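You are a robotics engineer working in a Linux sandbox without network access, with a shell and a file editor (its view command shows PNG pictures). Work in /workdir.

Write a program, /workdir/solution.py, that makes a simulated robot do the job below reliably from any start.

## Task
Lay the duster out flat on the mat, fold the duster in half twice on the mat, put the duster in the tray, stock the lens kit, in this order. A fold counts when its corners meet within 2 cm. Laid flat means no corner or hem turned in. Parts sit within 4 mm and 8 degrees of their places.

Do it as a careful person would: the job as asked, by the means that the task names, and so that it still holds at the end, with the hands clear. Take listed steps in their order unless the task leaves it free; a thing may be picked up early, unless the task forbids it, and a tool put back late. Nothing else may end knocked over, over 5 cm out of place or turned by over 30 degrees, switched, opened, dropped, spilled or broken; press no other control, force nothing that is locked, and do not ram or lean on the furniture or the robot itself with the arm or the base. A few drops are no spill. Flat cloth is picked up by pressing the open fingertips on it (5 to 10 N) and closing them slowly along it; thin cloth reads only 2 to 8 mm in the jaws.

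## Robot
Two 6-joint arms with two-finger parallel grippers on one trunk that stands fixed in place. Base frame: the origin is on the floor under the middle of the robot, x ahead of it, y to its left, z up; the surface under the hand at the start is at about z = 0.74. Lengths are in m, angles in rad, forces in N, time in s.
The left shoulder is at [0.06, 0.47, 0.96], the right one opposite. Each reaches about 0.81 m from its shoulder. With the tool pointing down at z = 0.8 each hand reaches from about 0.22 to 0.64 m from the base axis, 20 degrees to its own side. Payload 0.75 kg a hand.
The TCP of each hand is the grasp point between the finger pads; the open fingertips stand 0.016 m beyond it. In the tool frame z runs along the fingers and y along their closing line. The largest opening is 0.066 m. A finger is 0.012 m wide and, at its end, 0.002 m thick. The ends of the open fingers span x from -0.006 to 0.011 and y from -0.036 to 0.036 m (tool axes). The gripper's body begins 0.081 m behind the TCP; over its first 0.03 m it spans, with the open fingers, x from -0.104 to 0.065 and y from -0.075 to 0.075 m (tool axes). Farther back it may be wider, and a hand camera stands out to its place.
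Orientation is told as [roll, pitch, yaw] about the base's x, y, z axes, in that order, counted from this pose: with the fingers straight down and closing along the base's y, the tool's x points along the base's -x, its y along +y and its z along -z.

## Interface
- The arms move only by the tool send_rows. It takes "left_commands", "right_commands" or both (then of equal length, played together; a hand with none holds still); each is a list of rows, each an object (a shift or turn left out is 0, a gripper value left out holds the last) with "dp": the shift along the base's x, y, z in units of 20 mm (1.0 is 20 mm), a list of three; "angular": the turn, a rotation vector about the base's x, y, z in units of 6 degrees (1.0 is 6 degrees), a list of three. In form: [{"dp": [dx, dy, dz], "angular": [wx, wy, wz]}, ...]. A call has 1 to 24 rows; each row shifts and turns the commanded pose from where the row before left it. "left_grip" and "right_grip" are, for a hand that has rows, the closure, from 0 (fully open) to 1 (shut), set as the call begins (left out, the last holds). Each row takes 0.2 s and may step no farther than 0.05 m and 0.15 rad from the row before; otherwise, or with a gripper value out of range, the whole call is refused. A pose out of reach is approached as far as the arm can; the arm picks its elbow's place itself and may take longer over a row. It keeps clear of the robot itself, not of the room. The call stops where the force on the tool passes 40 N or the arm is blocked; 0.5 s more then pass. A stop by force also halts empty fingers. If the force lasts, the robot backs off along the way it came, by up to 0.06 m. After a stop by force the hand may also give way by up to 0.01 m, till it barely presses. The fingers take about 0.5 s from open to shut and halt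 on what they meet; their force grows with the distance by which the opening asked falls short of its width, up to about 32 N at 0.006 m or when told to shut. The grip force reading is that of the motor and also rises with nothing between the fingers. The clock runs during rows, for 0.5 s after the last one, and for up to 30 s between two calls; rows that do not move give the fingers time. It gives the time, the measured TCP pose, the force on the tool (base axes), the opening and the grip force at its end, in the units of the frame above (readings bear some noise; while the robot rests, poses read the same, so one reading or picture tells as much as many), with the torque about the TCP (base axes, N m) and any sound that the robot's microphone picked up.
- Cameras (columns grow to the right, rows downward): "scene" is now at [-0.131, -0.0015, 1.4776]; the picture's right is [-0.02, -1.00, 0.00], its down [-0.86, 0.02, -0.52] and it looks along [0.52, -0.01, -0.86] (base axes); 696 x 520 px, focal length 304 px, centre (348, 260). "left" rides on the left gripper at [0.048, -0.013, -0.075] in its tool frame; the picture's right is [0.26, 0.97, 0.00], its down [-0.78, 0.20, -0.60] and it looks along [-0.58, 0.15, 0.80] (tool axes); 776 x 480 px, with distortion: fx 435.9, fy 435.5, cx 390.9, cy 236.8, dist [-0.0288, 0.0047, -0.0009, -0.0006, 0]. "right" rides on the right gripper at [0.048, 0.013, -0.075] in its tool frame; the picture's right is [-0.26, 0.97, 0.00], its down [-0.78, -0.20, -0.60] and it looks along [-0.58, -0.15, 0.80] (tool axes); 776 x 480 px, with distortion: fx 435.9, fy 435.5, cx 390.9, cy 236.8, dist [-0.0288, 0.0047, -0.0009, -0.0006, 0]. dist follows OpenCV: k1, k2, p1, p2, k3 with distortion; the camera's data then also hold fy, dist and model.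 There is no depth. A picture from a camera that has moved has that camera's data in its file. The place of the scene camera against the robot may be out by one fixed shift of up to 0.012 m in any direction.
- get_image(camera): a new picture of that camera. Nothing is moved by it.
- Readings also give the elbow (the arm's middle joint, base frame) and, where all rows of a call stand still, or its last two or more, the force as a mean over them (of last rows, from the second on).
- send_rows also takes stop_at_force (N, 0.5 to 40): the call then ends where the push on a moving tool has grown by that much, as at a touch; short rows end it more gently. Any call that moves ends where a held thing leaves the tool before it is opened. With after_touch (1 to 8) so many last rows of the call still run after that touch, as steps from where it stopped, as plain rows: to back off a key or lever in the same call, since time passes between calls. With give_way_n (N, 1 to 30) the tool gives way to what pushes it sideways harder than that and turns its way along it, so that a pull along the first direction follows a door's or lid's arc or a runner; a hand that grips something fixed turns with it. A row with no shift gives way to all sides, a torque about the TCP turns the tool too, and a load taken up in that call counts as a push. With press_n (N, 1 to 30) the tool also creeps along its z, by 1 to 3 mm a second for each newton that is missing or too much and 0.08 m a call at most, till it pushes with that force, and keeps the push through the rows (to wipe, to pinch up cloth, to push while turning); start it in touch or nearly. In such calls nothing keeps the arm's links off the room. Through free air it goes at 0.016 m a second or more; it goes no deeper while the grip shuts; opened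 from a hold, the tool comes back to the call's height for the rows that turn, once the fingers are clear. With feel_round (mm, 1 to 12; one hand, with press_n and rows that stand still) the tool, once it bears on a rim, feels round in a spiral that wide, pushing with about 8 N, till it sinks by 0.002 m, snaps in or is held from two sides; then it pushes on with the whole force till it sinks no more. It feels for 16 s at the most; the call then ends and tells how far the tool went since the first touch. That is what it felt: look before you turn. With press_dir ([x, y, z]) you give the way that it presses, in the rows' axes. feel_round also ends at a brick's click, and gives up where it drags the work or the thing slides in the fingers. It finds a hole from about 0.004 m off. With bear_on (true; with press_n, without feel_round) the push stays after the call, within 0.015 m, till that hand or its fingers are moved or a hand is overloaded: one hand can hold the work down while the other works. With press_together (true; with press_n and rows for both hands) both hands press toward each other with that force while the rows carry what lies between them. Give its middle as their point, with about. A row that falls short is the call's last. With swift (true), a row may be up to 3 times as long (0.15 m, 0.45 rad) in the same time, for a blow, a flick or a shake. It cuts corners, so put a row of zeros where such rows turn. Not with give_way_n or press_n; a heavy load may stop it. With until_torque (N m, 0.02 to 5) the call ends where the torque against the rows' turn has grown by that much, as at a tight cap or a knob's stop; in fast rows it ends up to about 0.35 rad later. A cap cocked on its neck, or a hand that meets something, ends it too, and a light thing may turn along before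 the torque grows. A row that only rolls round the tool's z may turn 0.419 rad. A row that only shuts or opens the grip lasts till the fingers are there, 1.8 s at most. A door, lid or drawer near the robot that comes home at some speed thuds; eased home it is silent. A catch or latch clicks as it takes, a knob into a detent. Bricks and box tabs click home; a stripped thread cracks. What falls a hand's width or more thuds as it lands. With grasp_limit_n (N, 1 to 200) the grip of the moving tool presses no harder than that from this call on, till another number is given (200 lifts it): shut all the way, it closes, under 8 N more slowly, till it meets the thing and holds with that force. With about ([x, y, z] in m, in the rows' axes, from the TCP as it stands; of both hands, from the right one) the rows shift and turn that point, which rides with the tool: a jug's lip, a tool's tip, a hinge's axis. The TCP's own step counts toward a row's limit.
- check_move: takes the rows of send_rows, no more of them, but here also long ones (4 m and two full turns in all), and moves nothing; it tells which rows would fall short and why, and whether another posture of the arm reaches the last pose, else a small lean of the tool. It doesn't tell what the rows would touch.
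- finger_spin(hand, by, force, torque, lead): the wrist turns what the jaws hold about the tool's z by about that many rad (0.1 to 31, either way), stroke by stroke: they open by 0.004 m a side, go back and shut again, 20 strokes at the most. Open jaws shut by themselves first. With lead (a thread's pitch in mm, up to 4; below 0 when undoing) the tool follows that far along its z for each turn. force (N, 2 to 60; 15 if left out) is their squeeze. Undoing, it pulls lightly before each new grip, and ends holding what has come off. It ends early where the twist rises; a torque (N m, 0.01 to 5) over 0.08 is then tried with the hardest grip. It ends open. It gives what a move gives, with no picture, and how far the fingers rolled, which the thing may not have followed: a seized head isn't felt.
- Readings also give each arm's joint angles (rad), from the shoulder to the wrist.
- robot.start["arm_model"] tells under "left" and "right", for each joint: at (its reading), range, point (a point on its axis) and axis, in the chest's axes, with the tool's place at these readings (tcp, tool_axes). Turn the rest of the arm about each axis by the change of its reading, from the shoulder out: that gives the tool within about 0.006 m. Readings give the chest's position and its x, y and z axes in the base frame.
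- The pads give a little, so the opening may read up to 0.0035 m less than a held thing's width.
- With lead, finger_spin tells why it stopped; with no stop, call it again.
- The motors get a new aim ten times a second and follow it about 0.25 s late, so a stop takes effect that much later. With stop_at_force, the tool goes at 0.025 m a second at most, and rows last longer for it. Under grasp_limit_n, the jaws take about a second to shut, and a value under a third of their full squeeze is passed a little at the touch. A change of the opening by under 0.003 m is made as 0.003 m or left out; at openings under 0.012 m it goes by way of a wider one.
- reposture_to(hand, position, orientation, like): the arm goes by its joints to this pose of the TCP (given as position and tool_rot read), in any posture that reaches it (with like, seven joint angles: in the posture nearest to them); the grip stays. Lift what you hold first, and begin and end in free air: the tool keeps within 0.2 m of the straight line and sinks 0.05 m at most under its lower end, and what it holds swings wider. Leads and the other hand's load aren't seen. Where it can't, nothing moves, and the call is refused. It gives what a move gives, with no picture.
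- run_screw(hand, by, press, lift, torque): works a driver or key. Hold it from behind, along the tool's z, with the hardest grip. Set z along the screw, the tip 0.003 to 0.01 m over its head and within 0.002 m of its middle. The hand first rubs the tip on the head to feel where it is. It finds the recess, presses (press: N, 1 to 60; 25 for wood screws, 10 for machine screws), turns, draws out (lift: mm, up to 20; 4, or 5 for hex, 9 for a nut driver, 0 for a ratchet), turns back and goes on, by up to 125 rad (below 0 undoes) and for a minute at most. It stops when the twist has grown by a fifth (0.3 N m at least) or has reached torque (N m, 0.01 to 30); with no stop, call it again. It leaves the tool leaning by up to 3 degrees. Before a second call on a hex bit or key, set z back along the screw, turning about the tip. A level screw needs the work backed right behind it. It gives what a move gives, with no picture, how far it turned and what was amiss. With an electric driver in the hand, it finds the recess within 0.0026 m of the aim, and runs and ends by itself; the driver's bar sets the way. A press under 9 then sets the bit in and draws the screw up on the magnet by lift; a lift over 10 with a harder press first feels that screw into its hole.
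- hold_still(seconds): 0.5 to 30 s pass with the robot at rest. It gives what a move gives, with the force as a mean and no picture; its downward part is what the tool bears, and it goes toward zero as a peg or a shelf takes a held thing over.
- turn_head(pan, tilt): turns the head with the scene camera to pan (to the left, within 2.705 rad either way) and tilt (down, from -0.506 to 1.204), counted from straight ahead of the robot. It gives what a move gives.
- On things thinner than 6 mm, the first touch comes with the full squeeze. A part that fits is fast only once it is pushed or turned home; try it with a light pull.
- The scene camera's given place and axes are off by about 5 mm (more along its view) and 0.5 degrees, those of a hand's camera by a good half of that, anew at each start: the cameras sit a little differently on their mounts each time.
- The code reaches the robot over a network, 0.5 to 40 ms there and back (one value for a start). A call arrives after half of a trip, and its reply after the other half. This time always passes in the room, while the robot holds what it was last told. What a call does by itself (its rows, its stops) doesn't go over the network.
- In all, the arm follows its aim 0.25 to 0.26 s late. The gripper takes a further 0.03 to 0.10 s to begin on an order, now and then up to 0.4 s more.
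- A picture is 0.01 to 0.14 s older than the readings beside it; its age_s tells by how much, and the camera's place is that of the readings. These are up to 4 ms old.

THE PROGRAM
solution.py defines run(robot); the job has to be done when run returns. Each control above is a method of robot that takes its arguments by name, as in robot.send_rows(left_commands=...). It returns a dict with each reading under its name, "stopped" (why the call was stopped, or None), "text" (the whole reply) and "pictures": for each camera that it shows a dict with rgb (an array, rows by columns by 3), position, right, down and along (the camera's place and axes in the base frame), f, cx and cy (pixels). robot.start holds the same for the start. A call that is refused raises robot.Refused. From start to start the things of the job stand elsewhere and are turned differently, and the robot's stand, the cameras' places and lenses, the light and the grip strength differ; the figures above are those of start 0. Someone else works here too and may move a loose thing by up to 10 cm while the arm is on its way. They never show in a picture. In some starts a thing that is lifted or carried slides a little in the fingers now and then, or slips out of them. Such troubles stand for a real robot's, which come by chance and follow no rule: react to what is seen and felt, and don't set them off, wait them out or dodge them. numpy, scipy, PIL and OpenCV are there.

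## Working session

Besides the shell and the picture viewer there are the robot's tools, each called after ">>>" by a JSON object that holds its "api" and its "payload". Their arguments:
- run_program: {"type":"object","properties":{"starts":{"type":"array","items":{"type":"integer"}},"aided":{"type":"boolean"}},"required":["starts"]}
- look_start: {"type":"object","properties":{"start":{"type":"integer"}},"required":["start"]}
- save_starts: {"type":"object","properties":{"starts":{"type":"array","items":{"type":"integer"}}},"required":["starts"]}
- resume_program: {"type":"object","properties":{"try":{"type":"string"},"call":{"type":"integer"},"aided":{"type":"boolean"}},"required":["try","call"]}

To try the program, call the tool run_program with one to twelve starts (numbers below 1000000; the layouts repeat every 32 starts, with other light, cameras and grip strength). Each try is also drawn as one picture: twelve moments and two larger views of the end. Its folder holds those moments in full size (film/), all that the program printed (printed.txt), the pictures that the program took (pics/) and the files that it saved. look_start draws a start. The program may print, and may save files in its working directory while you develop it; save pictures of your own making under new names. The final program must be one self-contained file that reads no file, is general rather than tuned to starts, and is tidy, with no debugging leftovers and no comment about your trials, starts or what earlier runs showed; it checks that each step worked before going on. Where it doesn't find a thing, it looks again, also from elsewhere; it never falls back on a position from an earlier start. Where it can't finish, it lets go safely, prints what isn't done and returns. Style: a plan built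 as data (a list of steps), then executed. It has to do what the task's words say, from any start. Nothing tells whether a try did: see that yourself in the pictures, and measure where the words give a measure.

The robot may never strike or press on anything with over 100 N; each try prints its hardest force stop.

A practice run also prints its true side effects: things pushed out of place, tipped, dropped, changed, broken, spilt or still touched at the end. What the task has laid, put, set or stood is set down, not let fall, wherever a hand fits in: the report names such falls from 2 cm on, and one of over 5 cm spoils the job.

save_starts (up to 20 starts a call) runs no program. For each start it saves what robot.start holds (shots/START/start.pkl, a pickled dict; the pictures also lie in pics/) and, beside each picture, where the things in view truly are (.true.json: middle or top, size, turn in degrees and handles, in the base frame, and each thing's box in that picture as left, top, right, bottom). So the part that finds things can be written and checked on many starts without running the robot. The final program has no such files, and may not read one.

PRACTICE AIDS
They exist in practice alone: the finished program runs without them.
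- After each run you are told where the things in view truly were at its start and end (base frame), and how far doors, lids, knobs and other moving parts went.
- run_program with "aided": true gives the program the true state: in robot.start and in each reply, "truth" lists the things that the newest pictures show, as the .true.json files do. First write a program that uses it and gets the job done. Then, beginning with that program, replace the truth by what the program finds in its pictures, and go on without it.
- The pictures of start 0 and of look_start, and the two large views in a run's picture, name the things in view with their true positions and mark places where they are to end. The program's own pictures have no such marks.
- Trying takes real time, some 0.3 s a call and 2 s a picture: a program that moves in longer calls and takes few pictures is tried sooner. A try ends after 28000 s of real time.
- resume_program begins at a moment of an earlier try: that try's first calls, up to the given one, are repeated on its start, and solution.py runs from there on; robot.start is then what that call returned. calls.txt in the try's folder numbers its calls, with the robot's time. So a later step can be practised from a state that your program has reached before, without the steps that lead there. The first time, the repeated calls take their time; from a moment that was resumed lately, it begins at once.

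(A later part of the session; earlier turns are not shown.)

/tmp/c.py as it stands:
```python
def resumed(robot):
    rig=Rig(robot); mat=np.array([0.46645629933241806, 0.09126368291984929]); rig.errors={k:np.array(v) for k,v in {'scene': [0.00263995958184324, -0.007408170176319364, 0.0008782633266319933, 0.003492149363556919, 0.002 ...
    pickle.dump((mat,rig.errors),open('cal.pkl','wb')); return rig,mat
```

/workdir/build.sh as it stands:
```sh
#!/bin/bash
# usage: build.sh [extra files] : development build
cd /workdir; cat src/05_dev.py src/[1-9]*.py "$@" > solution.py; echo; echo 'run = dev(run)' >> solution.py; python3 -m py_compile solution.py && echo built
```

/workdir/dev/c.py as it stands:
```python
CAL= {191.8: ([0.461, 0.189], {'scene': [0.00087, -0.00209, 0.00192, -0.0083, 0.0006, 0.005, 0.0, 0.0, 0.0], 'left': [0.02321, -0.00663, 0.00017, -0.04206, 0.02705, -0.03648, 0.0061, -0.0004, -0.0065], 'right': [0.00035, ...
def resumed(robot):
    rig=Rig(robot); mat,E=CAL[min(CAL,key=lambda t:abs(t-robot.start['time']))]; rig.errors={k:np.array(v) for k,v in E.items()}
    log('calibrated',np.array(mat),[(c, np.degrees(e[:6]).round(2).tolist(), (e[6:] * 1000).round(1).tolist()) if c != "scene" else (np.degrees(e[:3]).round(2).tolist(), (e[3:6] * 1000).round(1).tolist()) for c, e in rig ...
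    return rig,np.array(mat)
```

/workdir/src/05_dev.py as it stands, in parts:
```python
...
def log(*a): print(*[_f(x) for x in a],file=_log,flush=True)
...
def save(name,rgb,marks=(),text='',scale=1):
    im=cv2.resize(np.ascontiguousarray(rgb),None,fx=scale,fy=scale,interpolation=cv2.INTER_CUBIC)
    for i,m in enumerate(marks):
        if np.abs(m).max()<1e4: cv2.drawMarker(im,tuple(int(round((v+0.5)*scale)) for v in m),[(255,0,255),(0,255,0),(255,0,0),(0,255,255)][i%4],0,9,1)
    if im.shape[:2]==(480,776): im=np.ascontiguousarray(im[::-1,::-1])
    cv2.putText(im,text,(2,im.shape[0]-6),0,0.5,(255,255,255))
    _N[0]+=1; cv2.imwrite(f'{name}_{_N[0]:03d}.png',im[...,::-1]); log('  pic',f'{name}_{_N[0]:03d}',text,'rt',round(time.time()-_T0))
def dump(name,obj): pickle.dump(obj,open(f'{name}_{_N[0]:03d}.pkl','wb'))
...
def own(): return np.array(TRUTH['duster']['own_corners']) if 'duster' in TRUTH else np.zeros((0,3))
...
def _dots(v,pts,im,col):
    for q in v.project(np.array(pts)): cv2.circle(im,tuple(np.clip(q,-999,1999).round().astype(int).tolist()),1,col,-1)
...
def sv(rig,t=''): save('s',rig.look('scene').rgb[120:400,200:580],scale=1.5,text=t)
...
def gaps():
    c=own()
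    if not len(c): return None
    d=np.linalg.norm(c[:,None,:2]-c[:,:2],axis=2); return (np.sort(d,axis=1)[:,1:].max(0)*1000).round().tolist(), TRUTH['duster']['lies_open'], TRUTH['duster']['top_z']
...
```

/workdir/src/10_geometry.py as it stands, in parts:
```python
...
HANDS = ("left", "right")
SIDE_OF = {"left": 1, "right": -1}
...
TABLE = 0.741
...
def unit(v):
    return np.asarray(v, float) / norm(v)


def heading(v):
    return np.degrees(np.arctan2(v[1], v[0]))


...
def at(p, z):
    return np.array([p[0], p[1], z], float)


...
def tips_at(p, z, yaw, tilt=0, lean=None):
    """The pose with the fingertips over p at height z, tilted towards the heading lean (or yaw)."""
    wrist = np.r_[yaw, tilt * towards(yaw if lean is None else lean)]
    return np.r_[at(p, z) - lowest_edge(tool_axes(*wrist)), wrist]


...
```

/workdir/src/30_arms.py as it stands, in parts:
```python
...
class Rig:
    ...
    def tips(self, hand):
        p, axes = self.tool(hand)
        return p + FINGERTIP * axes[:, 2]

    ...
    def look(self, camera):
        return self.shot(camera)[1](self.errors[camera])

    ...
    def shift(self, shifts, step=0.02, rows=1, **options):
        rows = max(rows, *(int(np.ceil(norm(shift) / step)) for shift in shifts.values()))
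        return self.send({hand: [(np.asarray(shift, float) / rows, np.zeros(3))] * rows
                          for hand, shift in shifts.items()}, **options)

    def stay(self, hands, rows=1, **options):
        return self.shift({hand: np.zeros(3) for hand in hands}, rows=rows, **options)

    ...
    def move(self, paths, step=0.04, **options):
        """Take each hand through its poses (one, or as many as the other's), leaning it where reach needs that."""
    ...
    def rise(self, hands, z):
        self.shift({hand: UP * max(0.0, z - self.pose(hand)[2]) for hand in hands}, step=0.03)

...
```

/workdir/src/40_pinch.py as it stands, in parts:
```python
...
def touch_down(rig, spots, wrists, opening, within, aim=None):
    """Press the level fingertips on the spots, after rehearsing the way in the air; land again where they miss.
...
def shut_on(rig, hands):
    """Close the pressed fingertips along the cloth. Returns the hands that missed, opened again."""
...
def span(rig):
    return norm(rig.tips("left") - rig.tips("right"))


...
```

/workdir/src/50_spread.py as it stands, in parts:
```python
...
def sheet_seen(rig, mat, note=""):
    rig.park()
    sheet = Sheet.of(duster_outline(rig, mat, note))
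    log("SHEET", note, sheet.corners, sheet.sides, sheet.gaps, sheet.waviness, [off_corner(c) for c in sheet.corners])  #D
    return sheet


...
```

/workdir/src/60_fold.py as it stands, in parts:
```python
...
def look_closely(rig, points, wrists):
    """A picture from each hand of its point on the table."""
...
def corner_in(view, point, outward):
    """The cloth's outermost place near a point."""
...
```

```bash
cd /workdir; cat src/50_spread.py
```

```text
# ---------------------------------------------------------------- spreading the duster

DIAGONAL = 0.355


def duster_outline(rig, mat, note=""):
    """The duster's outline on the table, as the scene camera sees it."""
    view = rig.look("scene")
    chart = view.from_above(mat, 0.33, 0.0015, TABLE + 0.002)
    mask = largest(opened(duster_mask(chart.rgb), 3))
    if mask.sum() < 500:
        raise Failed("the duster is not in sight")
    outline = outline_of(chart, mask)
    vp(view, chart, f"{note} A={area_of(outline):.4f}", [tip.point for tip in tips_of(outline)])  #D
    return outline


def area_of(outline):
    return cv2.contourArea(outline.astype(np.float32))


def hanging_cloth(rig, camera, top):
    """A view, and the pixels in it of the cloth that hangs below top."""
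    view = rig.look(camera)
    mask = yellower_than_walls(view.rgb)
    if camera == "scene":
        mask &= ~(yellower_than_walls(rig.backdrop) & (cv2.absdiff(view.rgb, rig.backdrop).max(2) < 30))
        frame = view.project([top + [0, y, z] for y, z in [(-0.27, 0.02), (0.27, 0.02), (0.27, -0.52), (-0.27, -0.52)]])
        mask &= cv2.fillConvexPoly(np.zeros(mask.shape), frame.round().astype(np.int32), 1) > 0
    return view, pixels_of(largest(opened(mask, 3)))


def upright(view, pixels, point, axis):
    """The places of pixels in the upright plane through a point that is square to the base's x (0) or y (1)."""
    rays = view.rays(pixels)
    return view.position + rays * (point[axis] - view.position[axis]) / rays[:, [axis]]


def hanging_shape(rig):
    """How far the duster hangs below the hands, and the area that it spans."""
    top = (rig.tips("left") + rig.tips("right")) / 2
    view, pixels = hanging_cloth(rig, "scene", top)
    if len(pixels) < 50:
        return SIDE, 0.0
    points = upright(view, pixels, top, 0)
    area = area_of(cv2.convexHull(points[:, 1:].astype(np.float32)))
    save("s", view.rgb[0:360, 170:530], [view.project(c) - [170, 0] for c in own()], f"D={top[2] - points[:, 2].min():.3f} A={area:.3f} {[off_corner(rig.tips(h)) for h in HANDS]}"); log("HANG", top, own() - top, span(rig), [(rig.width(h), rig.state[h + "_grip_force"]) for h in HANDS])  #D
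    return np.clip(top[2] - points[:, 2].min(), 0.15, 0.33), area


def hands_holding(rig):
    return [hand for hand in HANDS if holding(rig, hand)]


def near_edge(mat):
    return mat[0] - MAT_HALF[0] - 0.025


def in_the_open(mat, point):
    """Whether a place is clear of the tray and of the table's edge."""
    return point[1] > mat[1] - MAT_HALF[1] - 0.012 and point[0] > near_edge(mat) + 0.01


def take_an_end(rig, mat, outline):
    """Pinch any end of the duster, or else its middle, with the hand that gets there best."""
    options = [(tip.angle + Hold.across(tip).wrist(hand)[0] + 120 * rig.random.random(), hand, tip)
               for tip in tips_of(outline, bluntest=160) for hand in HANDS
               if in_the_open(mat, tip.point - [0.015, 0.03]) and Hold.across(tip).wrist(hand)]
    if options:
        _, hand, tip = min(options, key=lambda option: option[0])
        pinch(rig, {hand: Hold.across(tip)})
        return
    middle = max(grid_round(outline.mean(0), [0.06, 0.06], [0.01, 0.01]),
                 key=lambda p: cv2.pointPolygonTest(outline.astype(np.float32), p.tolist(), True))
    for hand in HANDS:
        wrist = wrist_for(hand, middle, bearing(hand, middle), 20)
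        if wrist:
            close_on(rig, {hand: middle}, {hand: wrist[1:]}, PINCH_OPENING)
            return
    raise Failed("the duster is out of reach")


def dangle(rig, mat, hand, roll):
    """Let the duster hang from one raised hand, leaving its jaws that far round from the top."""
    top = np.array([0.39, 0.08 if hand == "left" else np.clip(mat[1] - 0.2, -0.08, -0.04), 1.40])
    ahead, now = bearing(hand, top), rig.pose(hand)
    raised = tips_at(top, top[2], ahead - SIDE_OF[hand] * roll + 90 * (1 - rig.trail[hand]), 72, ahead)
    rig.move({hand: [np.r_[now[:2], max(now[2], 1.05), now[3:]], raised]})
    rig.stay([hand], rows=8)


def level_at(hand, point, back=0.0):
    """The pose with level fingers that point across the table, their tips that far short of a point."""
    yaw = -90 * SIDE_OF[hand]
    return np.r_[point - (back + FINGERTIP) * at(towards(yaw), 0), yaw, 90 * towards(yaw)]


def lowest_of(points):
    return points[points[:, 2] < points[:, 2].min() + 0.003].mean(0)


def lean_of(points, tip, above):
    """How far the middle of the hanging cloth lies beside its tip, that far above it."""
    band = points[(np.abs(points[:, 2] - tip[2] - above) < 0.003) & (norm(points - tip, axis=1) < above + 0.04)]
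    return np.clip((band.min(0) + band.max(0)) / 2 - tip, -0.012, 0.012) * [1, 1, 0] if len(band) else np.zeros(3)


def lowest_corner(rig, hand, top, above):
    """Where to take the cloth that hangs from top, that far above its lowest tip; None if it is not seen."""
    scene, frontal = hanging_cloth(rig, "scene", top)
    if len(frontal) < 100:
        return None
    tip, sights = lowest_of(upright(scene, frontal, top, 0)), []
    save("s", scene.rgb[0:360, 170:530], [scene.project(c) - [170, 0] for c in [tip, *own()[np.argsort(own()[:, 2])[:1]]]], f"D={top[2] - tip[2]:.3f} {[off_corner(top)]}")  #D
    for back, lower, aside in [(0.15, 0.05, 0.0), (0.09, 0.02, 0.03), (0.09, 0.02, -0.03)]:
        rig.move({hand: level_at(hand, at(tip + [aside, 0, 0], max(tip[2] - lower, 0.92)), back)}, grip={hand: FULL_OPENING})
        view, pixels = hanging_cloth(rig, hand, top)
        if len(pixels) < 200:
            save("a", view.rgb, text="none")  #D
            return None
        tip = lowest_of(upright(view, pixels, tip, 1))
        save("a", view.rgb, [view.project(tip), view.project(own()[own()[:, 2].argmin()])] if len(own()) else [], f"{hand[0]} {off_corner(tip)}")  #D
        sights.append((view.position, unit(tip - view.position)))
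        tip[1] = lowest_of(upright(scene, frontal, tip, 0))[1]
    (one, from_one), (two, from_two) = sights[1:]
    ranges, gap = np.linalg.lstsq(np.c_[from_one, -from_two], two - one, rcond=None)[:2]
    crossing = two + ranges[1] * from_two
    log("TIP", "scene", (own()[own()[:, 2].argmin()] - tip) * 1000, "hand", (own()[own()[:, 2].argmin()] - crossing) * 1000, np.sqrt(gap.sum()) * 1000, norm(frontal - scene.project(crossing), axis=1).min())  #D
    if gap.sum() < 0.005 ** 2 and norm(frontal - scene.project(crossing), axis=1).min() < 5 and norm(crossing - tip) < 0.07:
        tip = crossing
    sideways = upright(view, pixels, tip, 1)
    tip = lowest_of(sideways)
    return tip + above * UP + lean_of(sideways, tip, above) + lean_of(upright(scene, frontal, tip, 0), tip, above)


def take_lowest_corner(rig, mat, holder):
    """Dangle the duster and take its lowest tip, which is a corner, with the other hand. True if both hold it."""
    taker = HANDS[holder == "left"]
    rig.trail[taker] = 1
    for roll, above in [(90, 0.02), (125, 0.025), (70, 0.03), (150, 0.035)]:
        dangle(rig, mat, holder, roll)
        if not holding(rig, holder):
            break
        spot = lowest_corner(rig, taker, rig.tips(holder), above)
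        if spot is not None:
            rig.settle({taker: level_at(taker, spot, 0.05)}, 0.004)
            rig.move({taker: level_at(taker, spot, -0.014)}, step=0.015)
            rig.settle({taker: level_at(taker, spot, -0.014)}, 0.004)
            rig.stay([taker], grip={taker: 0}, grasp_limit_n=200)
            rig.stay([taker], rows=2)
            hp(rig, taker, "air"); log("AIR", taker, rig.width(taker), rig.state[taker + "_grip_force"], off_corner(rig.tips(taker)), (own()[off_corner(rig.tips(taker))[0]] - rig.tips(taker)) if len(own()) else None, span(rig))  #D
            if holding(rig, taker) and (rig.width(taker) > 0.001 or not holding(rig, holder)):
                return holding(rig, holder)
            rig.stay([taker], grip={taker: FULL_OPENING})
            rig.move({taker: level_at(taker, spot, 0.2)})
    return False


def hand_over(rig, mat, holder):
    """Pass the duster on by its lowest corner, unless the hands then hold it by a whole diagonal."""
    if not take_lowest_corner(rig, mat, holder):
        if hands_holding(rig) == [holder]:
            rig.park([HANDS[holder == "left"]])
            put_down(rig, mat, holder)
    elif span(rig) < DIAGONAL:
        hold_abreast(rig, mat, 0.9 * span(rig))
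        rig.stay([holder], grip={holder: FULL_OPENING})
        rig.shift({holder: np.array([0, 0.06 * SIDE_OF[holder], 0.04])})


def put_down(rig, mat, hand):
    """Lower the duster from one hand onto the middle of the mat."""
    place = np.array([mat[0] - 0.08, min(mat[1], 0.12) if hand == "right" else mat[1]])
    yaw = bearing(hand, place)
    rig.move({hand: [tips_at(place + [0.04, 0], 1.2, yaw, 30), tips_at(place, TABLE + 0.04, yaw, 15)]})
    let_go(rig, [hand], FULL_OPENING)


def abreast(rig, y, width, x, z, tilt, lean=None):
    """Poses for the hands on a line across the table, the right one at y."""
    places = {"left": (x, y + width), "right": (x, y)}
    return {hand: tips_at(p, z, -87 * SIDE_OF[hand] * rig.trail[hand], tilt, bearing(hand, p) if lean is None else lean)
            for hand, p in places.items()}


def hold_abreast(rig, mat, width):
    hung = abreast(rig, min(mat[1] - 0.14, 0.06), width, mat[0] - 0.04, 1.17, 35)
    lift = np.r_[max(0, 0.88 - min(rig.pose(hand)[2] for hand in HANDS)) * UP, 0, 0, 0]
    rig.move({hand: [rig.pose(hand) + lift, hung[hand]] for hand in HANDS})
    rig.move(hung)


def right_reach(y, distance):
    """How far ahead a place at y is when it has that distance from the right shoulder."""
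    return SHOULDER["right"][0] + np.sqrt(distance ** 2 - (y - SHOULDER["right"][1]) ** 2)


def lay(rig, y, width, depth, touch, ending):
    """Let the hanging cloth touch down at x = touch, and trail it towards the robot through the last stations.

    True if both hands still hold it.
    """
    touch = min(touch, right_reach(y, 0.755))
    log("LAY", width, depth, y, touch)  #D
    stations = [(touch, TABLE + depth + 0.04, 35), (touch - 0.06, TABLE + depth - 0.03, 35), *ending]
    for part in (stations[:1], stations[1:]):
        poses = [abreast(rig, y, width, *station) for station in part]
        rig.move({hand: [pose[hand] for pose in poses] for hand in HANDS}, step=0.025)
        if len(hands_holding(rig)) < 2:
            return False
    return True


def take_next_corner(rig, mat, width, depth):
    """Lay down the triangle that hangs from a diagonal, and take its apex with the left hand."""
    y = np.clip(max(mat[1] - 0.15, 0.03), mat[1] - 0.18, mat[1] + 0.25 - width)
    near, rest = near_edge(mat) + 0.025, max(0.02, depth - 0.24)
    if not lay(rig, y, width, depth, near + min(depth, 0.24) + 0.08,
               [(near + 0.03, TABLE + rest + 0.03, 25), (near, TABLE + rest, 25)]):
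        return
    set_down(rig, ["left"])
    rig.park(["left"])
    held, options = rig.tips("right")[:2], []
    for tip in tips_of(duster_outline(rig, mat, "laid")):
        hem = tip.point - held
        if hem[0] > 0.08 and norm(hem) > 0.22 and Hold.across(tip).wrist("left"):
            options.append((max(0, abs(norm(hem) - SIDE + 0.015) - 0.015) * 1000
                            + 0.5 * abs(tip.angle - 90) + 0.5 * heading(hem), tip))
    log("NEXT", [(cost, tip.point, norm(tip.point - held), tip.angle, off_corner(tip.point)) for cost, tip in options])  #D
    if options:
        pinch(rig, {"left": Hold.across(min(options, key=lambda option: option[0])[1])})
    else:
        set_down(rig, ["right"])


def right_hem(mat):
    """The y at which the spread duster's right hem is clear of the tray and yet in reach."""
    return np.clip(-0.03, mat[1] - 0.188, mat[1] - 0.165)


def lay_over_edge(rig, mat, width, depth):
    """Trail the hanging cloth out till its held hem is past the table's edge, where it unfurls when let go."""
    edge = near_edge(mat)
    if not lay(rig, right_hem(mat) + 0.037, width, depth, edge + 0.40,
               [(edge + 0.03, TABLE + 0.08, 10), (edge - 0.035, TABLE + 0.06, 20, 180), (edge - 0.035, TABLE + 0.016, 30, 180)]):
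        return
    rig.look("scene"); log("OVER", own())  #D
    rig.stay(HANDS, grip=dict.fromkeys(HANDS, 0.03))
    rig.shift({hand: np.array([0.04, 0, 0.08]) for hand in HANDS})


def hem_holds(mat, outline):
    """Holds at both ends of the cleanest hem that the hands can reach, in pleats that run along it; or None."""
    tips = [tip for tip in tips_of(outline, bluntest=135) if in_the_open(mat, tip.point)]
    options = []
    for left, right in permutations(tips, 2):
        hem = left.point - right.point
        outward = towards(heading(hem) - 90)
        outward *= np.sign((left.point - outline.mean(0)) @ outward)
        beyond = (outline - left.point) @ outward
        if 0.22 < norm(hem) < 0.335 and -20 < heading(hem) < 130 and beyond.max() < 0.04 and beyond.min() < -0.1:
            sag = norm(outline - (left.point + right.point) / 2, axis=1).min()
            cost = 1000 * abs(norm(hem) - SIDE) + 0.5 * (abs(left.angle - 90) + abs(right.angle - 90)) + 500 * (beyond.max() + sag)
            options.append((cost + 0.1 * abs(heading(hem) - 90), {
                hand: Hold(Tip(tip.point, unit(outward + SIDE_OF[hand] * unit(hem)), 90), heading(hem),
                           -0.005 * outward - 0.02 * SIDE_OF[hand] * unit(hem)) for hand, tip in zip(HANDS, (left, right))}))
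    log("HEMS", [(cost, [off_corner(hold.tip.point) for hold in holds.values()], [bool(hold.wrist(hand)) for hand, hold in holds.items()]) for cost, holds in options])  #D
    return next((holds for cost, holds in sorted(options, key=lambda option: option[0])
                 if cost < 120 and all(hold.wrist(hand) for hand, hold in holds.items())), None)


def far_corners(outline):
    """The left and the right end of a far hem that lies at its full length; or None."""
    options = []
    for left, right in permutations(tips_of(outline, bluntest=125), 2):
        hem = left.point - right.point
        ahead = towards(heading(hem) - 90)
        if abs(norm(hem) - SIDE) < 0.028 and ahead[0] > 0.7 and np.max((outline - left.point) @ ahead) < 0.02:
            options.append((abs(norm(hem) - SIDE), [left.point, right.point]))
    return np.array(min(options, key=lambda option: option[0])[1]) if options else None


def lies_square(mat, outline):
    """Whether the cloth has its full width all the way from its far hem to the table's edge."""
    corners = far_corners(outline)
    if corners is None:
        return False
    along = unit(corners[0] - corners[1])
    on_table = outline[outline[:, 0] > near_edge(mat) + 0.015]
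    across, behind = ((on_table - corners[1]) @ np.c_[along, towards(heading(along) + 90)]).T
    lengths = np.array([behind[np.abs(across - side) < 0.015].max(initial=0.01) for side in (0, norm(corners[0] - corners[1]))])
    ends = corners[::-1] + lengths[:, None] * towards(heading(along) + 90)
    fill = area_of(on_table) / (lengths.mean() * SIDE)
    log("SQUARE", norm(corners[0] - corners[1]), lengths, ends, fill)  #D
    return fill > 0.95 and all(end[0] < near_edge(mat) + 0.03 or length > SIDE - 0.012 for end, length in zip(ends, lengths))


def draw_onto_mat(rig, mat):
    """Pull the duster onto the mat by its far corners: by both as far as the right hand reaches, then by turns."""
    far = mat[0] - MAT_HALF[0] + SIDE + 0.008
    goals = np.array([[far, right_hem(mat) + SIDE], [far, right_hem(mat)]])
    for _ in range(12):
        rig.park()
        corners = far_corners(duster_outline(rig, mat, "draw"))
        log("DRAW", corners is not None and goals - corners)  #D
        if corners is None or np.max(goals[:, 0] - corners[:, 0]) < 0.018:
            return
        along, lags = unit(corners[0] - corners[1]), goals - corners
        starts = corners + 0.015 * (towards(heading(along) + 90) - np.outer([1, -1], along))
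        share = share_in_reach("right", starts[1], lags[1])
        if share * lags[:, 0].min() > 0.025:
            strokes = {hand: (start, start + share * lag) for hand, start, lag in zip(HANDS, starts, lags)}
        else:
            last = np.argmax(lags[:, 0])
            outward = 1 - 2 * last
            shift = np.array([min(lags[last, 0], np.ptp(lags[:, 0]) + 0.025), outward * np.clip(outward * lags[last, 1], 0.002, 0.01)])
            share, hand = max((share_in_reach(hand, starts[last], shift), hand) for hand in HANDS)
            if share * shift[0] < 0.012:
                return
            strokes = {hand: (starts[last], starts[last] + share * shift)}
        log("STROKES", strokes)  #D
        drag(rig, strokes)


@dataclass
class Sheet:
    """The four-sided figure that an outline follows; corners run far left, far right, near right, near left."""
    corners: np.ndarray
    gaps: np.ndarray
    waviness: float

    @classmethod
    def of(cls, outline):
        box = cv2.boxPoints(cv2.minAreaRect(outline.astype(np.float32))).astype(float)
        box = box[np.argsort(-wrap(heading((box - box.mean(0)).T) + 90))]
        corners = np.roll(box, -np.argmax(box @ [1, 1]), 0)
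        for tolerance in (0.015, 0.005):
            lines = []
            for start, end in zip(corners, np.roll(corners, -1, 0)):
                along = unit(end - start)
                s, d = ((outline - start) @ np.c_[along, along[::-1] * [-1, 1]]).T
                near = (np.abs(d) < tolerance) & (s > 0.012) & (s < norm(end - start) - 0.012)
                slope, offset = np.polyfit(s[near], d[near], 1) if near.sum() > 15 else (0, 0)
                normal = along[::-1] * [-1, 1] - slope * along
                lines.append(np.r_[normal, normal @ start + offset])
            lines = np.array(lines)
            corners = np.array([np.linalg.solve(lines[[i - 1, i], :2], lines[[i - 1, i], 2]) for i in range(4)])
        return cls(corners, np.array([norm(outline - corner, axis=1).min() for corner in corners]),
                   np.abs(outline @ lines[:, :2].T - lines[:, 2]).min(1).max())

    @property
    def sides(self):
        return norm(np.roll(self.corners, -1, 0) - self.corners, axis=1)


def sheet_seen(rig, mat, note=""):
    rig.park()
    sheet = Sheet.of(duster_outline(rig, mat, note))
    log("SHEET", note, sheet.corners, sheet.sides, sheet.gaps, sheet.waviness, [off_corner(c) for c in sheet.corners])  #D
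    return sheet


def has_shape(sheet, mat, width, depth, leeway):
    """Whether the sheet is a plain rectangle of that size on the mat."""
    return (np.all(np.abs(sheet.sides - [width, depth] * 2) < leeway) and max(sheet.gaps.max(), sheet.waviness) < 0.016
            and np.all(np.abs(sheet.corners - mat) < MAT_HALF + 0.015))


def lies_flat(rig, mat):
    return has_shape(sheet_seen(rig, mat, "flat?"), mat, SIDE, SIDE, 0.014)


def work_in_the_air(rig, mat):
    """Open out the duster between both hands, and go on as its shape allows."""
    diagonal = span(rig) > DIAGONAL
    width = span(rig) + 0.008
    hold_abreast(rig, mat, width)
    if not diagonal:
        stretch(rig, 0.275)
        width = max(width, span(rig) + 0.008)
    depth, area = hanging_shape(rig)
    if len(hands_holding(rig)) < 2:
        return
    if diagonal:
        take_next_corner(rig, mat, width, depth)
    elif area > 0.066 and depth > 0.25:
        lay_over_edge(rig, mat, width, depth)
    else:
        let_go(rig, [HANDS[rig.random.integers(2)]], FULL_OPENING)


def duster_found(rig, mat):
    """The outline of the duster on the table; if it is not there, it may cling to a shut hand."""
    for hand in HANDS:
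        try:
            return duster_outline(rig, mat, "free")
        except Failed:
            put_down(rig, mat, hand)
            rig.park()
    return duster_outline(rig, mat)


def spread(rig, mat):
    """Pass the duster from corner to corner till it hangs open, trail it out, and draw it onto the mat."""
    retakes, drawn = 0, False
    for _ in range(70):
        hands = hands_holding(rig)
        log("ROUND", rig.state["time"], _calls[0], hands, retakes)  #D
        idle = [hand for hand in HANDS if hand not in hands]
        if hands and idle and rig.width(idle[0]) < 0.01:
            rig.stay(idle, grip={idle[0]: FULL_OPENING})
        rig.park(idle)
        if len(hands) == 2:
            work_in_the_air(rig, mat)
            drawn = False
        elif hands:
            hand_over(rig, mat, hands[0])
            retakes = 0
        else:
            outline = duster_found(rig, mat)
            if not drawn and lies_square(mat, outline):
                draw_onto_mat(rig, mat)
                drawn = True
                if lies_flat(rig, mat):
                    return
            elif area_of(outline) > 0.03 and retakes < 3 and (holds := hem_holds(mat, outline)):
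                pinch(rig, holds)
                retakes += 1
            else:
                take_an_end(rig, mat, outline)
    raise Failed("the duster would not lie flat")
```

```bash
cd /workdir; cat src/85_tray.py src/90_plan.py src/05_dev.py; cat dev/w2.py; cat /tmp/c.py; cat dev/cal.py
```

```text
# ---------------------------------------------------------------- putting the duster in the tray

BAY, BAY_HALF = np.array([-0.140, 0.0]), 0.103
INTO_BAY = [(-0.08, 0.04, 0.805, 95), (-0.04, -0.008, 0.80, 120), (0.02, -0.036, 0.79, 135), (0.061, -0.053, 0.757, 135)]


def rack_seen(rig, mat):
    for again in (False, True):
        rack = take_stock(rig, mat, [], again)[0]
        if rack is not None:
            return rack
    raise Failed("the tray was not found")


def put_in_tray(rig, mat):
    """Draw the folded duster over the tray's rim by the corner where its creases meet, which binds all layers."""
    rack = rack_seen(rig, mat)
    sheet = sheet_seen(rig, mat, "twice")
    inward = unit(sheet.corners[0] - sheet.corners[2])
    reach = wrist_for("right", sheet.corners[2] + 0.025 * inward, heading(inward), 0)
    if reach is None:
        raise Failed("the duster is out of reach")
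    wrists = {"right": reach[1:]}
    for depth in (0.016, 0.02, 0.024):
        corner = corner_in(look_closely(rig, {"right": sheet.corners[2]}, wrists)["right"], sheet.corners[2], -inward)
        touch_down(rig, {"right": corner + depth * inward}, wrists, FOLD_OPENING, 0.004)
        if not shut_on(rig, RIGHT):
            break
    require_hold(rig, RIGHT)
    log("TAKEN", gaps())  #D
    start = rig.tips("right")[:2]
    poses = [tips_at(start - 0.007 * inward, 0.785, *reach[1:]), tips_at(start - [0.02, 0.05], 0.80, reach[1] + 20)]
    poses += [tips_at(placed(BAY + [[x, y]], rack)[0, 0], z, rack[3] + yaw) for x, y, z, yaw in INTO_BAY]
    rig.move({"right": poses}, step=0.015)
    rig.move({"right": poses[-1]})
    let_go(rig, RIGHT, 0.02)


def lies_in_tray(rig, mat):
    rack = rack_seen(rig, mat)
    middle = placed(BAY[None], rack)[0, 0, :2]
    outline = duster_outline(rig, middle, "in tray?")
    offsets = (outline - middle) @ np.c_[towards(rack[3]), towards(rack[3] + 90)]
    log("INTRAY", np.abs(offsets).max(0), area_of(outline), gaps())  #D
    return np.abs(offsets).max() < BAY_HALF + 0.02 and 0.018 < area_of(outline) < 0.031


# ---------------------------------------------------------------- the job

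@dataclass
class Step:
    """A step of the job; check tells whether it has worked, and begun is the step to go back to if it is spoilt."""
    name: str
    act: callable
    check: callable
    begun: int


def make_plan():
    plan = [Step("lay the duster out flat", spread, lies_flat, 0),
            Step("fold the duster once", fold_once, lies_doubled, 0),
            Step("fold the duster again", fold_twice, lies_quartered, 0),
            Step("put the duster in the tray", put_in_tray, lies_in_tray, 0)]
    for part in KIT:
        plan.append(Step(f"stock the {part.name}", partial(stock, part=part), partial(is_stocked, part=part), len(plan)))
    return plan


def succeeds(rig, action, mat):
    try:
        return action(rig, mat) not in (False,)
    except (Failed, rig.robot.Refused) as trouble:
        print(trouble)
        log("TROUBLE", _calls[0], str(trouble)[:300])  #D
        return False


def execute(rig, mat, plan):
    """Work through the plan; returns the steps that are not done."""
    index, setbacks = 0, 0
    while index < len(plan) and setbacks < 6:
        step = plan[index]
        log("STEP", step.name, rig.state["time"], _calls[0])  #D
        if succeeds(rig, step.act, mat) and succeeds(rig, step.check, mat):
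            log("DONE", step.name, rig.state["time"], _calls[0], gaps())  #D
            if index + 1 == STOP_AFTER: return []  #D
            index += 1
            continue
        log("FAILED", step.name, rig.state["time"], _calls[0], gaps())  #D
        setbacks += 1
        if setbacks > SETBACKS: return plan[index:]  #D
        if index > step.begun and (hands_holding(rig) or not succeeds(rig, plan[index - 1].check, mat)):
            index = step.begun
    return plan[index:]


def run(robot):
    rig = Rig(robot)
    mat = survey(rig)
    log("CAL", mat.tolist(), {k: v.round(5).tolist() for k, v in rig.errors.items()}); pickle.dump((mat, rig.errors), open("cal.pkl", "wb"))  #D
    for step in execute(rig, mat, make_plan()):
        print("not done:", step.name)
import time, pickle, traceback
import numpy as np, cv2
_T0=time.time(); _log=open('log.txt','w'); _N=[0]; TRUTH={}; _calls=[0]; MAXCALLS=[150]
def _f(x):
    if isinstance(x,np.ndarray): return np.round(x,3).tolist()
    if isinstance(x,(float,np.floating)): return round(float(x),4)
    if isinstance(x,(list,tuple)): return [_f(y) for y in x]
    if isinstance(x,dict): return {k:_f(y) for k,y in x.items()}
    return x
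def log(*a): print(*[_f(x) for x in a],file=_log,flush=True)
def show(rig,hands):
    L=rig.state
    log('  >',_calls[0],L['time'],*[f"{h[0]} {_f(rig.pose(h)[:3])} {rig.pose(h)[3:].round().astype(int).tolist()} F{L[h+'_contact_force']} w{L[h+'_width']}/{L[h+'_grip_force']}" for h in hands],(L['stopped'] or '')[:100],'SHORT '+L['text'][L['text'].find('short by')-90:][:160].replace('\n',' ') if 'short by' in L['text'] else '')
def save(name,rgb,marks=(),text='',scale=1):
    im=cv2.resize(np.ascontiguousarray(rgb),None,fx=scale,fy=scale,interpolation=cv2.INTER_CUBIC)
    for i,m in enumerate(marks):
        if np.abs(m).max()<1e4: cv2.drawMarker(im,tuple(int(round((v+0.5)*scale)) for v in m),[(255,0,255),(0,255,0),(255,0,0),(0,255,255)][i%4],0,9,1)
    if im.shape[:2]==(480,776): im=np.ascontiguousarray(im[::-1,::-1])
    cv2.putText(im,text,(2,im.shape[0]-6),0,0.5,(255,255,255))
    _N[0]+=1; cv2.imwrite(f'{name}_{_N[0]:03d}.png',im[...,::-1]); log('  pic',f'{name}_{_N[0]:03d}',text,'rt',round(time.time()-_T0))
def dump(name,obj): pickle.dump(obj,open(f'{name}_{_N[0]:03d}.pkl','wb'))
class Spy:
    def __init__(s,r): s._r=r; s.start=r.start; s.Refused=r.Refused; s._t(r.start)
    def _t(s,o):
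        for t in o.get('truth') or []: TRUTH[t['name']+('2' if t['name']=='tray' and 'top' in t else '')]=t
    def __getattr__(s,k):
        def f(**kw):
            _calls[0]+=1; assert _calls[0]<MAXCALLS[0],'too many calls'; o=getattr(s._r,k)(**kw); s._t(o); return o
        return f
def dev(fn):
    def run(robot):
        try: fn(Spy(robot))
        except Exception: log(traceback.format_exc()); print('EXC')
    return run
def own(): return np.array(TRUTH['duster']['own_corners']) if 'duster' in TRUTH else np.zeros((0,3))
def off_corner(p):
    c=own()
    if not len(c): return None
    d=np.linalg.norm(c[:,:len(p)]-p,axis=1); return (int(d.argmin()),round(d.min()*1000))
def hp(rig,h,text=''):
    v=rig.look(h); p,a=rig.tool(h); w=rig.width(h)/2; im=v.rgb.copy()
    for c in own(): cv2.drawMarker(im,tuple(int(x) for x in np.clip(v.project(c),-999,999)),(255,0,0),0,9,1)
    save('h',np.ascontiguousarray(im[::-1,::-1][130:480,160:620]),text=f"{h[0]} {text} w{rig.width(h)*1000:.1f} {off_corner(rig.tips(h))}")
def vp(view,chart,text,marks=()):
    im=chart.rgb.copy(); t=TRUTH.get('duster')
    for i,c in enumerate(own()): cv2.circle(im,tuple(int(round(x)) for x in chart.pixels(view.on_plane(view.project(c)))),2,(255,0,0),-1)
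    log('TOP',text,t and (t['own_corners'],t['lies_open'],t['top_z']))
    save('v',im,[chart.pixels(m) for m in marks],f"{text} {t and t['lies_open']}")
def _dots(v,pts,im,col):
    for q in v.project(np.array(pts)): cv2.circle(im,tuple(np.clip(q,-999,1999).round().astype(int).tolist()),1,col,-1)
def kp(v,p,foot,axis,text):
    im=(255*(v.rgb/255.)**0.7).astype(np.uint8); front,side,d,h=[a[0] for a in facing(v,foot[None],axis[None])]
    z,r,sl,_=p.slices(0.004).T; g=np.arccos(np.clip((r+sl*(h-z))/d,-1,1))
    pts=[foot+zz*axis+rr*(np.cos(a)*front+np.sin(a)*side) for sg in (1,-1) for zz,rr,a in zip(z,r,sg*g)]
    pts+=[foot+zz*axis+rr*(np.cos(a)*front+np.sin(a)*side) for zz,rr in [(0,p.radius)]+[(b[0],b[2]) for b in p.bands] for a in np.linspace(-1.1,1.1,7)]
    _dots(v,pts,im,(0,255,0)); save('k',im,text=text); log('KP',p.name,text)
def kr(v,rack,text):
    im=v.rgb.copy(); _dots(v,placed(rack_edges(0),rack)[0],im,(255,0,255)); save('k',im,text=text); log('KR',rack,text)
def true_gap(p):
    if p.name not in TRUTH or 'tray' not in TRUTH: return None
    tr=TRUTH['tray']; yaw=tr['yaw']+90; r0=np.r_[np.array(tr['centre'][:2])+0.108*towards(yaw),RACK_TOP,yaw]; t=TRUTH[p.name]
    return ((hole_of(p,r0)-np.r_[t['centre'][:2],t['foot_top_z'][0]])*1000).round(),t['tilt']
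def sv(rig,t=''): save('s',rig.look('scene').rgb[120:400,200:580],scale=1.5,text=t)
def spread_of():
    c=own()
    if not len(c): return None
    return (np.linalg.norm(c[:,None,:2]-c[:,:2],axis=2).max()*1000).round(), ((c-[*c[0,:2],TABLE])*1000).round().astype(int).tolist()
def gaps():
    c=own()
    if not len(c): return None
    d=np.linalg.norm(c[:,None,:2]-c[:,:2],axis=2); return (np.sort(d,axis=1)[:,1:].max(0)*1000).round().tolist(), TRUTH['duster']['lies_open'], TRUTH['duster']['top_z']
def sv2(rig,t=''): save('s',rig.look('scene').rgb[0:360,170:530],text=t)
def closeups(rig,mat):
    sh=sheet_seen(rig,mat,'pre'); c=sh.corners[0]; out=[]
    for yaw,tilt in [(-90,35),(-135,35),(0,35),(-45,0)]:
        if wrist_for('left',c,yaw,0,tilt) is None and yaw==-135: tilt=15
        v=look_closely(rig,{'left':c},{'left':(yaw,tilt)})['left']; out.append((v.rgb,v.position,v.axes,v.lens,v.distortion))
        im=v.rgb.copy(); _dots(v,own(),im,(255,0,0)); save('c',im,text=f'{yaw} {gaps()}')
    dump('close',(out,own(),sh.corners))
MAXCALLS[0]=200
def rel(c0): return ((own()-c0)*1000).round().astype(int).tolist()
def shut(rig,h,P=PRESS):
    rig.stay([h],grip={h:0},grasp_limit_n=30,**P); rig.stay([h],**P)
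def trial(rig,name,spot,W,opening,P=PRESS,h='left'):
    touch_down(rig,{h:spot},{h:W},opening,0.002)
    if P is not PRESS: z=rig.tips(h)[2]; rig.stay([h],rows=5,**P); log('R sink',rig.tips(h)[2]-z,rig.force(h))
    hp(rig,h,name); c0=own()
    shut(rig,h,P); hp(rig,h,'shut'); log('R',name,'shut',rel(c0),rig.width(h))
    rig.shift({h:0.035*UP},grasp_limit_n=200); hp(rig,h,'lift'); log('R',name,'lift',rel(c0),rig.width(h))
    rig.shift({h:-0.028*UP}); let_go(rig,[h],0.05)
def run(robot):
    rig,mat=resumed(robot); sheet=sheet_seen(rig,mat,'once'); log('C0',own()); h='left'
    inward=unit(unit(sheet.corners[0]-sheet.corners[3])+unit(sheet.corners[2]-sheet.corners[3])); y=heading(inward)
    def corner(W): return corner_in(look_closely(rig,{h:sheet.corners[3]},{h:W})[h],sheet.corners[3],-inward)
    W=(y,25); trial(rig,'outside25',corner(W)+0.022*inward,W,0.058)
    W=(y,25); trial(rig,'hard',corner(W)+0.025*inward,W,0.044,dict(PRESS,press_n=24))
    W=(y,3); trial(rig,'outside3',corner(W)+0.021*inward,W,0.064)
    W=(0,15); mid=(sheet.corners[0]+sheet.corners[3])/2
    b=border_in(look_closely(rig,{h:mid},{h:W})[h],mid,towards(90)); trial(rig,'edge',b+[0,0.007-0.025],W,0.05)
def resumed(robot):
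    rig=Rig(robot); mat=np.array([0.46645629933241806, 0.09126368291984929]); rig.errors={k:np.array(v) for k,v in {'scene': [0.00263995958184324, -0.007408170176319364, 0.0008782633266319933, 0.003492149363556919, 0.002367164043390365, 0.005892594726975959, 8.18691178031624e-22, -2.8082802929317747e-22, 2.1142436664753627e-22], 'left': [0.027506550707934542, -0.006221666653090199, 0.004480379582964125, -0.04807049708085793, 0.012561621177217463, 0.002795828385187973, 0.002612679914074571, 0.0008974206602561909, -0.0015608044884888581], 'right': [0.022187408927191912, -0.009498170331449509, 0.006240306970363047, -0.04410941981370115, -0.03270841018417722, 0.023547027355916305, -0.0008174801182477609, -0.0002228565201766125, 0.0022413754462437185]}.items()}
    pickle.dump((mat,rig.errors),open('cal.pkl','wb')); return rig,mat

import sys,pickle
mat,E=pickle.load(open(f'/workdir/runs/{sys.argv[1].replace("_","_start")}/cal.pkl','rb'))
print(f"""def resumed(robot):
    rig=Rig(robot); mat=np.array({mat.tolist()}); rig.errors={{k:np.array(v) for k,v in {({k:v.tolist() for k,v in E.items()})}.items()}}
    pickle.dump((mat,rig.errors),open('cal.pkl','wb')); return rig,mat
""")
```

```bash
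cd /workdir; cp -r src /tmp/src_bak_e; cat > dev/w3.py <<'EOF'
MAXCALLS[0]=120
V=dict(end_yaw=90,end_tilt=35)
def rel(c0): return ((own()-c0)*1000).round().astype(int).tolist()
def bigpic(rig,h,text):
    v=rig.look(h); im=v.rgb.copy(); _dots(v,own(),im,(255,0,0)); save('c',im,text=text); dump('view',(v.rgb,v.position,v.axes,v.lens,v.distortion,own(),rig.tips(h))); return v
def clamp_corner(rig,hand,sheet,index,depth):
    point=sheet.corners[index]
    inward=unit(sum(unit(sheet.corners[(index+step)%4]-point) for step in (-1,1)))
    wrists={hand:(heading(inward),25)}
    corner=corner_in(look_closely(rig,{hand:point},wrists)[hand],point,-inward)
    touch_down(rig,{hand:corner+depth*inward},wrists,0.062,0.002)
    shut_on(rig,[hand]); return corner
def pair(left,right,z,yaw,tilt):
    return {h:tips_at(p,z,-SIDE_OF[h]*yaw,tilt,-SIDE_OF[h]*90) for h,p in zip(HANDS,(left,right))}
def go(rig,stations,step=0.02): rig.move({h:[s[h] for s in stations] for h in HANDS},step=step)
def run(robot):
    rig,mat=resumed(robot); sheet=sheet_seen(rig,mat,'once'); log('R C0',own()); c0=own()
    cl=clamp_corner(rig,'left',sheet,3,0.023); L=rig.tips('left')[:2]; log('R shut',rel(c0))
    rig.move({'left':tips_at(L+[0.008,-0.004],TABLE+0.03,-45,25)},step=0.01,grasp_limit_n=200); bigpic(rig,'left','lift'); log('R lift',rel(c0))
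    rig.move({'left':tips_at(L+[0.008,-0.004],TABLE+0.025,-65,45,-85)},step=0.01)
    cr=clamp_corner(rig,'right',sheet,2,0.02); R=rig.tips('right')[:2]; log('R right',rel(c0),L,R,span(rig)); sv(rig,'both')
    line=L-R; x=min(R[0],0.55-0.158)
    go(rig,[pair(L+[0.01,0],R+[0.01,0],TABLE+0.04,55,35),pair(R+[0.05,0]+line,R+[0.05,0],TABLE+0.135,55,35)]); rig.stay(HANDS,grasp_limit_n=200)
    bigpic(rig,'left','top'); bigpic(rig,'right','top'); sv(rig,'top'); log('R top',rel(c0),rig.tips('left'),rig.tips('right'))
    c=own(); F=c[np.argsort(-c[:,0])[:2],:2].mean(0)
    end=F+[-0.016,-0.016]
    def st(back,h,yaw): return pair(end-[back,0],end-[back,0]-line,TABLE+h,yaw,35)
    go(rig,[st(0.142,0.125,55),st(0.09,0.10,55)]); rig.stay(HANDS)
    bigpic(rig,'left','mid'); sv(rig,'mid'); log('R mid',rel(c0),rig.tips('left'),rig.tips('right'))
    c=own(); F=c[np.argsort(-c[:,0])[:2],:2].mean(0); end=F+[-0.016,-0.016]
    y=V['end_yaw']
    go(rig,[st(0.045,0.06,(55+y)/2),st(0.012,0.03,y),st(0,0.018,y)],0.012); go(rig,[st(0,0.018,y)])
    bigpic(rig,'left','down'); bigpic(rig,'right','down'); log('R down',((own()-at(F,TABLE))*1000).round().tolist(),rig.tips('left')-at(F,TABLE),rig.tips('right')-at(F,TABLE))
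    rig.stay(HANDS,grip=dict.fromkeys(HANDS,0.03)); bigpic(rig,'left','open'); log('R open',((own()-at(F,TABLE))*1000).round().tolist())
    rig.shift({h:np.array([0.015,0.01*SIDE_OF[h],0.03]) for h in HANDS},step=0.01); rig.rise(HANDS,0.86)
    bigpic(rig,'left','away'); sheet_seen(rig,mat,'after'); log('R end',((own()-at(F,TABLE))*1000).round().tolist(),gaps())
EOF
./build.sh /tmp/c.py dev/w3.py; cat dev/m.py; cat dev/l.sh
```

```text
built
import sys,glob,os,re
from PIL import Image, ImageDraw
# m.py run cols width prefixes [first last] : montage in shooting order; cols=0 gives one row per start
run,cols,w,pre=sys.argv[1],int(sys.argv[2]),int(sys.argv[3]),sys.argv[4].split(',')
lo,hi=(int(sys.argv[5]),int(sys.argv[6])) if len(sys.argv)>5 else (0,999)
ds=[d for r in run.split(',') for d in sorted(glob.glob('/workdir/runs/'+(r+'_*' if '_' not in r else r.replace('_','_start'))),key=lambda d:int(d.split('start')[1]))]
num=lambda f:int(f[-7:-4])
rows=[sorted([f for p in pre for f in glob.glob(f'{d}/{p}_[0-9][0-9][0-9].png') if lo<=num(f)<=hi],key=num) for d in ds]
if cols: rows=[r[i:i+cols] for r in rows for i in range(0,len(r),cols)]
rows=[r for r in rows if r]
def load(f):
    im=Image.open(f).convert('RGB'); im=im.resize((w,int(im.size[1]*w/im.size[0])),Image.LANCZOS)
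    ImageDraw.Draw(im).text((3,2),f.split('start')[1].replace('/',' ')[:-4],fill=(255,0,255)); return im
ims=[[load(f) for f in r] for r in rows]; hs=[max(i.size[1] for i in r) for r in ims]
W=Image.new('RGB',(w*max(map(len,rows)),sum(hs)))
for y,r in enumerate(ims):
    for x,im in enumerate(r): W.paste(im,(x*w,sum(hs[:y])))
W.save('/workdir/pics/a.png'); print(W.size)
#!/bin/bash
# l.sh RUN_START [max lines] [width] : log without picture lines, capped
grep -v '  pic' /workdir/runs/${1/_/_start}/log.txt | cut -c1-${3:-230} | head -${2:-70}
```

>>> {"api": "resume_program", "payload": {"try": "072_start3", "call": 160, "aided": true}}

```text
start 3: the program ran to its end; ended at 277 s after 53 calls; force stops 0; side effects: none; picture: runs/075_start3/film.png
truly, at the start (base frame, m): duster middle [0.411, 0.043, 0.76], its own corners [[0.383, 0.104, 0.741], [0.418, 0.064, 0.759], [0.461, -0.078, 0.742], [0.361, 0.016, 0.746]], 20% lying open; mat top [0.463, 0.089, 0.741], turned -90.0 degrees; tray top [0.403, -0.236, 0.744], turned -90.0 degrees; lens spray bottle middle [0.622, -0.447, 0.788], turned 27.0 degrees; lens brush middle [0.629, -0.357, 0.79], turned -71.0 degrees; air blower middle [0.317, -0.422, 0.79], turned -60.0 degrees; swab tube middle [0.501, -0.386, 0.78], turned 1.0 degrees; tray middle [0.435, -0.236, 0.752], turned -90.0 degrees
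truly, at the end (base frame, m): duster middle [0.529, 0.069, 0.749], its own corners [[0.584, 0.139, 0.742], [0.57, 0.141, 0.742], [0.632, 0.138, 0.754], [0.589, 0.14, 0.75]], 27% lying open; mat top [0.463, 0.089, 0.741], turned -90.0 degrees; tray top [0.403, -0.236, 0.744], turned -90.0 degrees; lens spray bottle middle [0.622, -0.447, 0.788], turned 27.0 degrees; lens brush middle [0.629, -0.357, 0.79], turned -71.0 degrees; air blower middle [0.317, -0.422, 0.79], turned -60.0 degrees; swab tube middle [0.501, -0.386, 0.78], turned 1.0 degrees; thumb nut middle [0.348, 0.434, 0.747], turned -90.0 degrees; screw terminal middle [0.323, 0.584, 0.756], turned -90.0 degrees; thumb nut middle [0.383, 0.499, 0.747], turned -90.0 degrees; screw terminal middle [0.323, 0.616, 0.756], turned -90.0 degrees; thumb nut middle [0.423, 0.434, 0.747], turned -90.0 degrees; supply module middle [0.473, 0.544, 0.761], turned -95.0 degrees; tray middle [0.435, -0.236, 0.752], turned -90.0 degrees; clamp bar middle [0.538, 0.439, 0.744], turned 0.0 degrees
```

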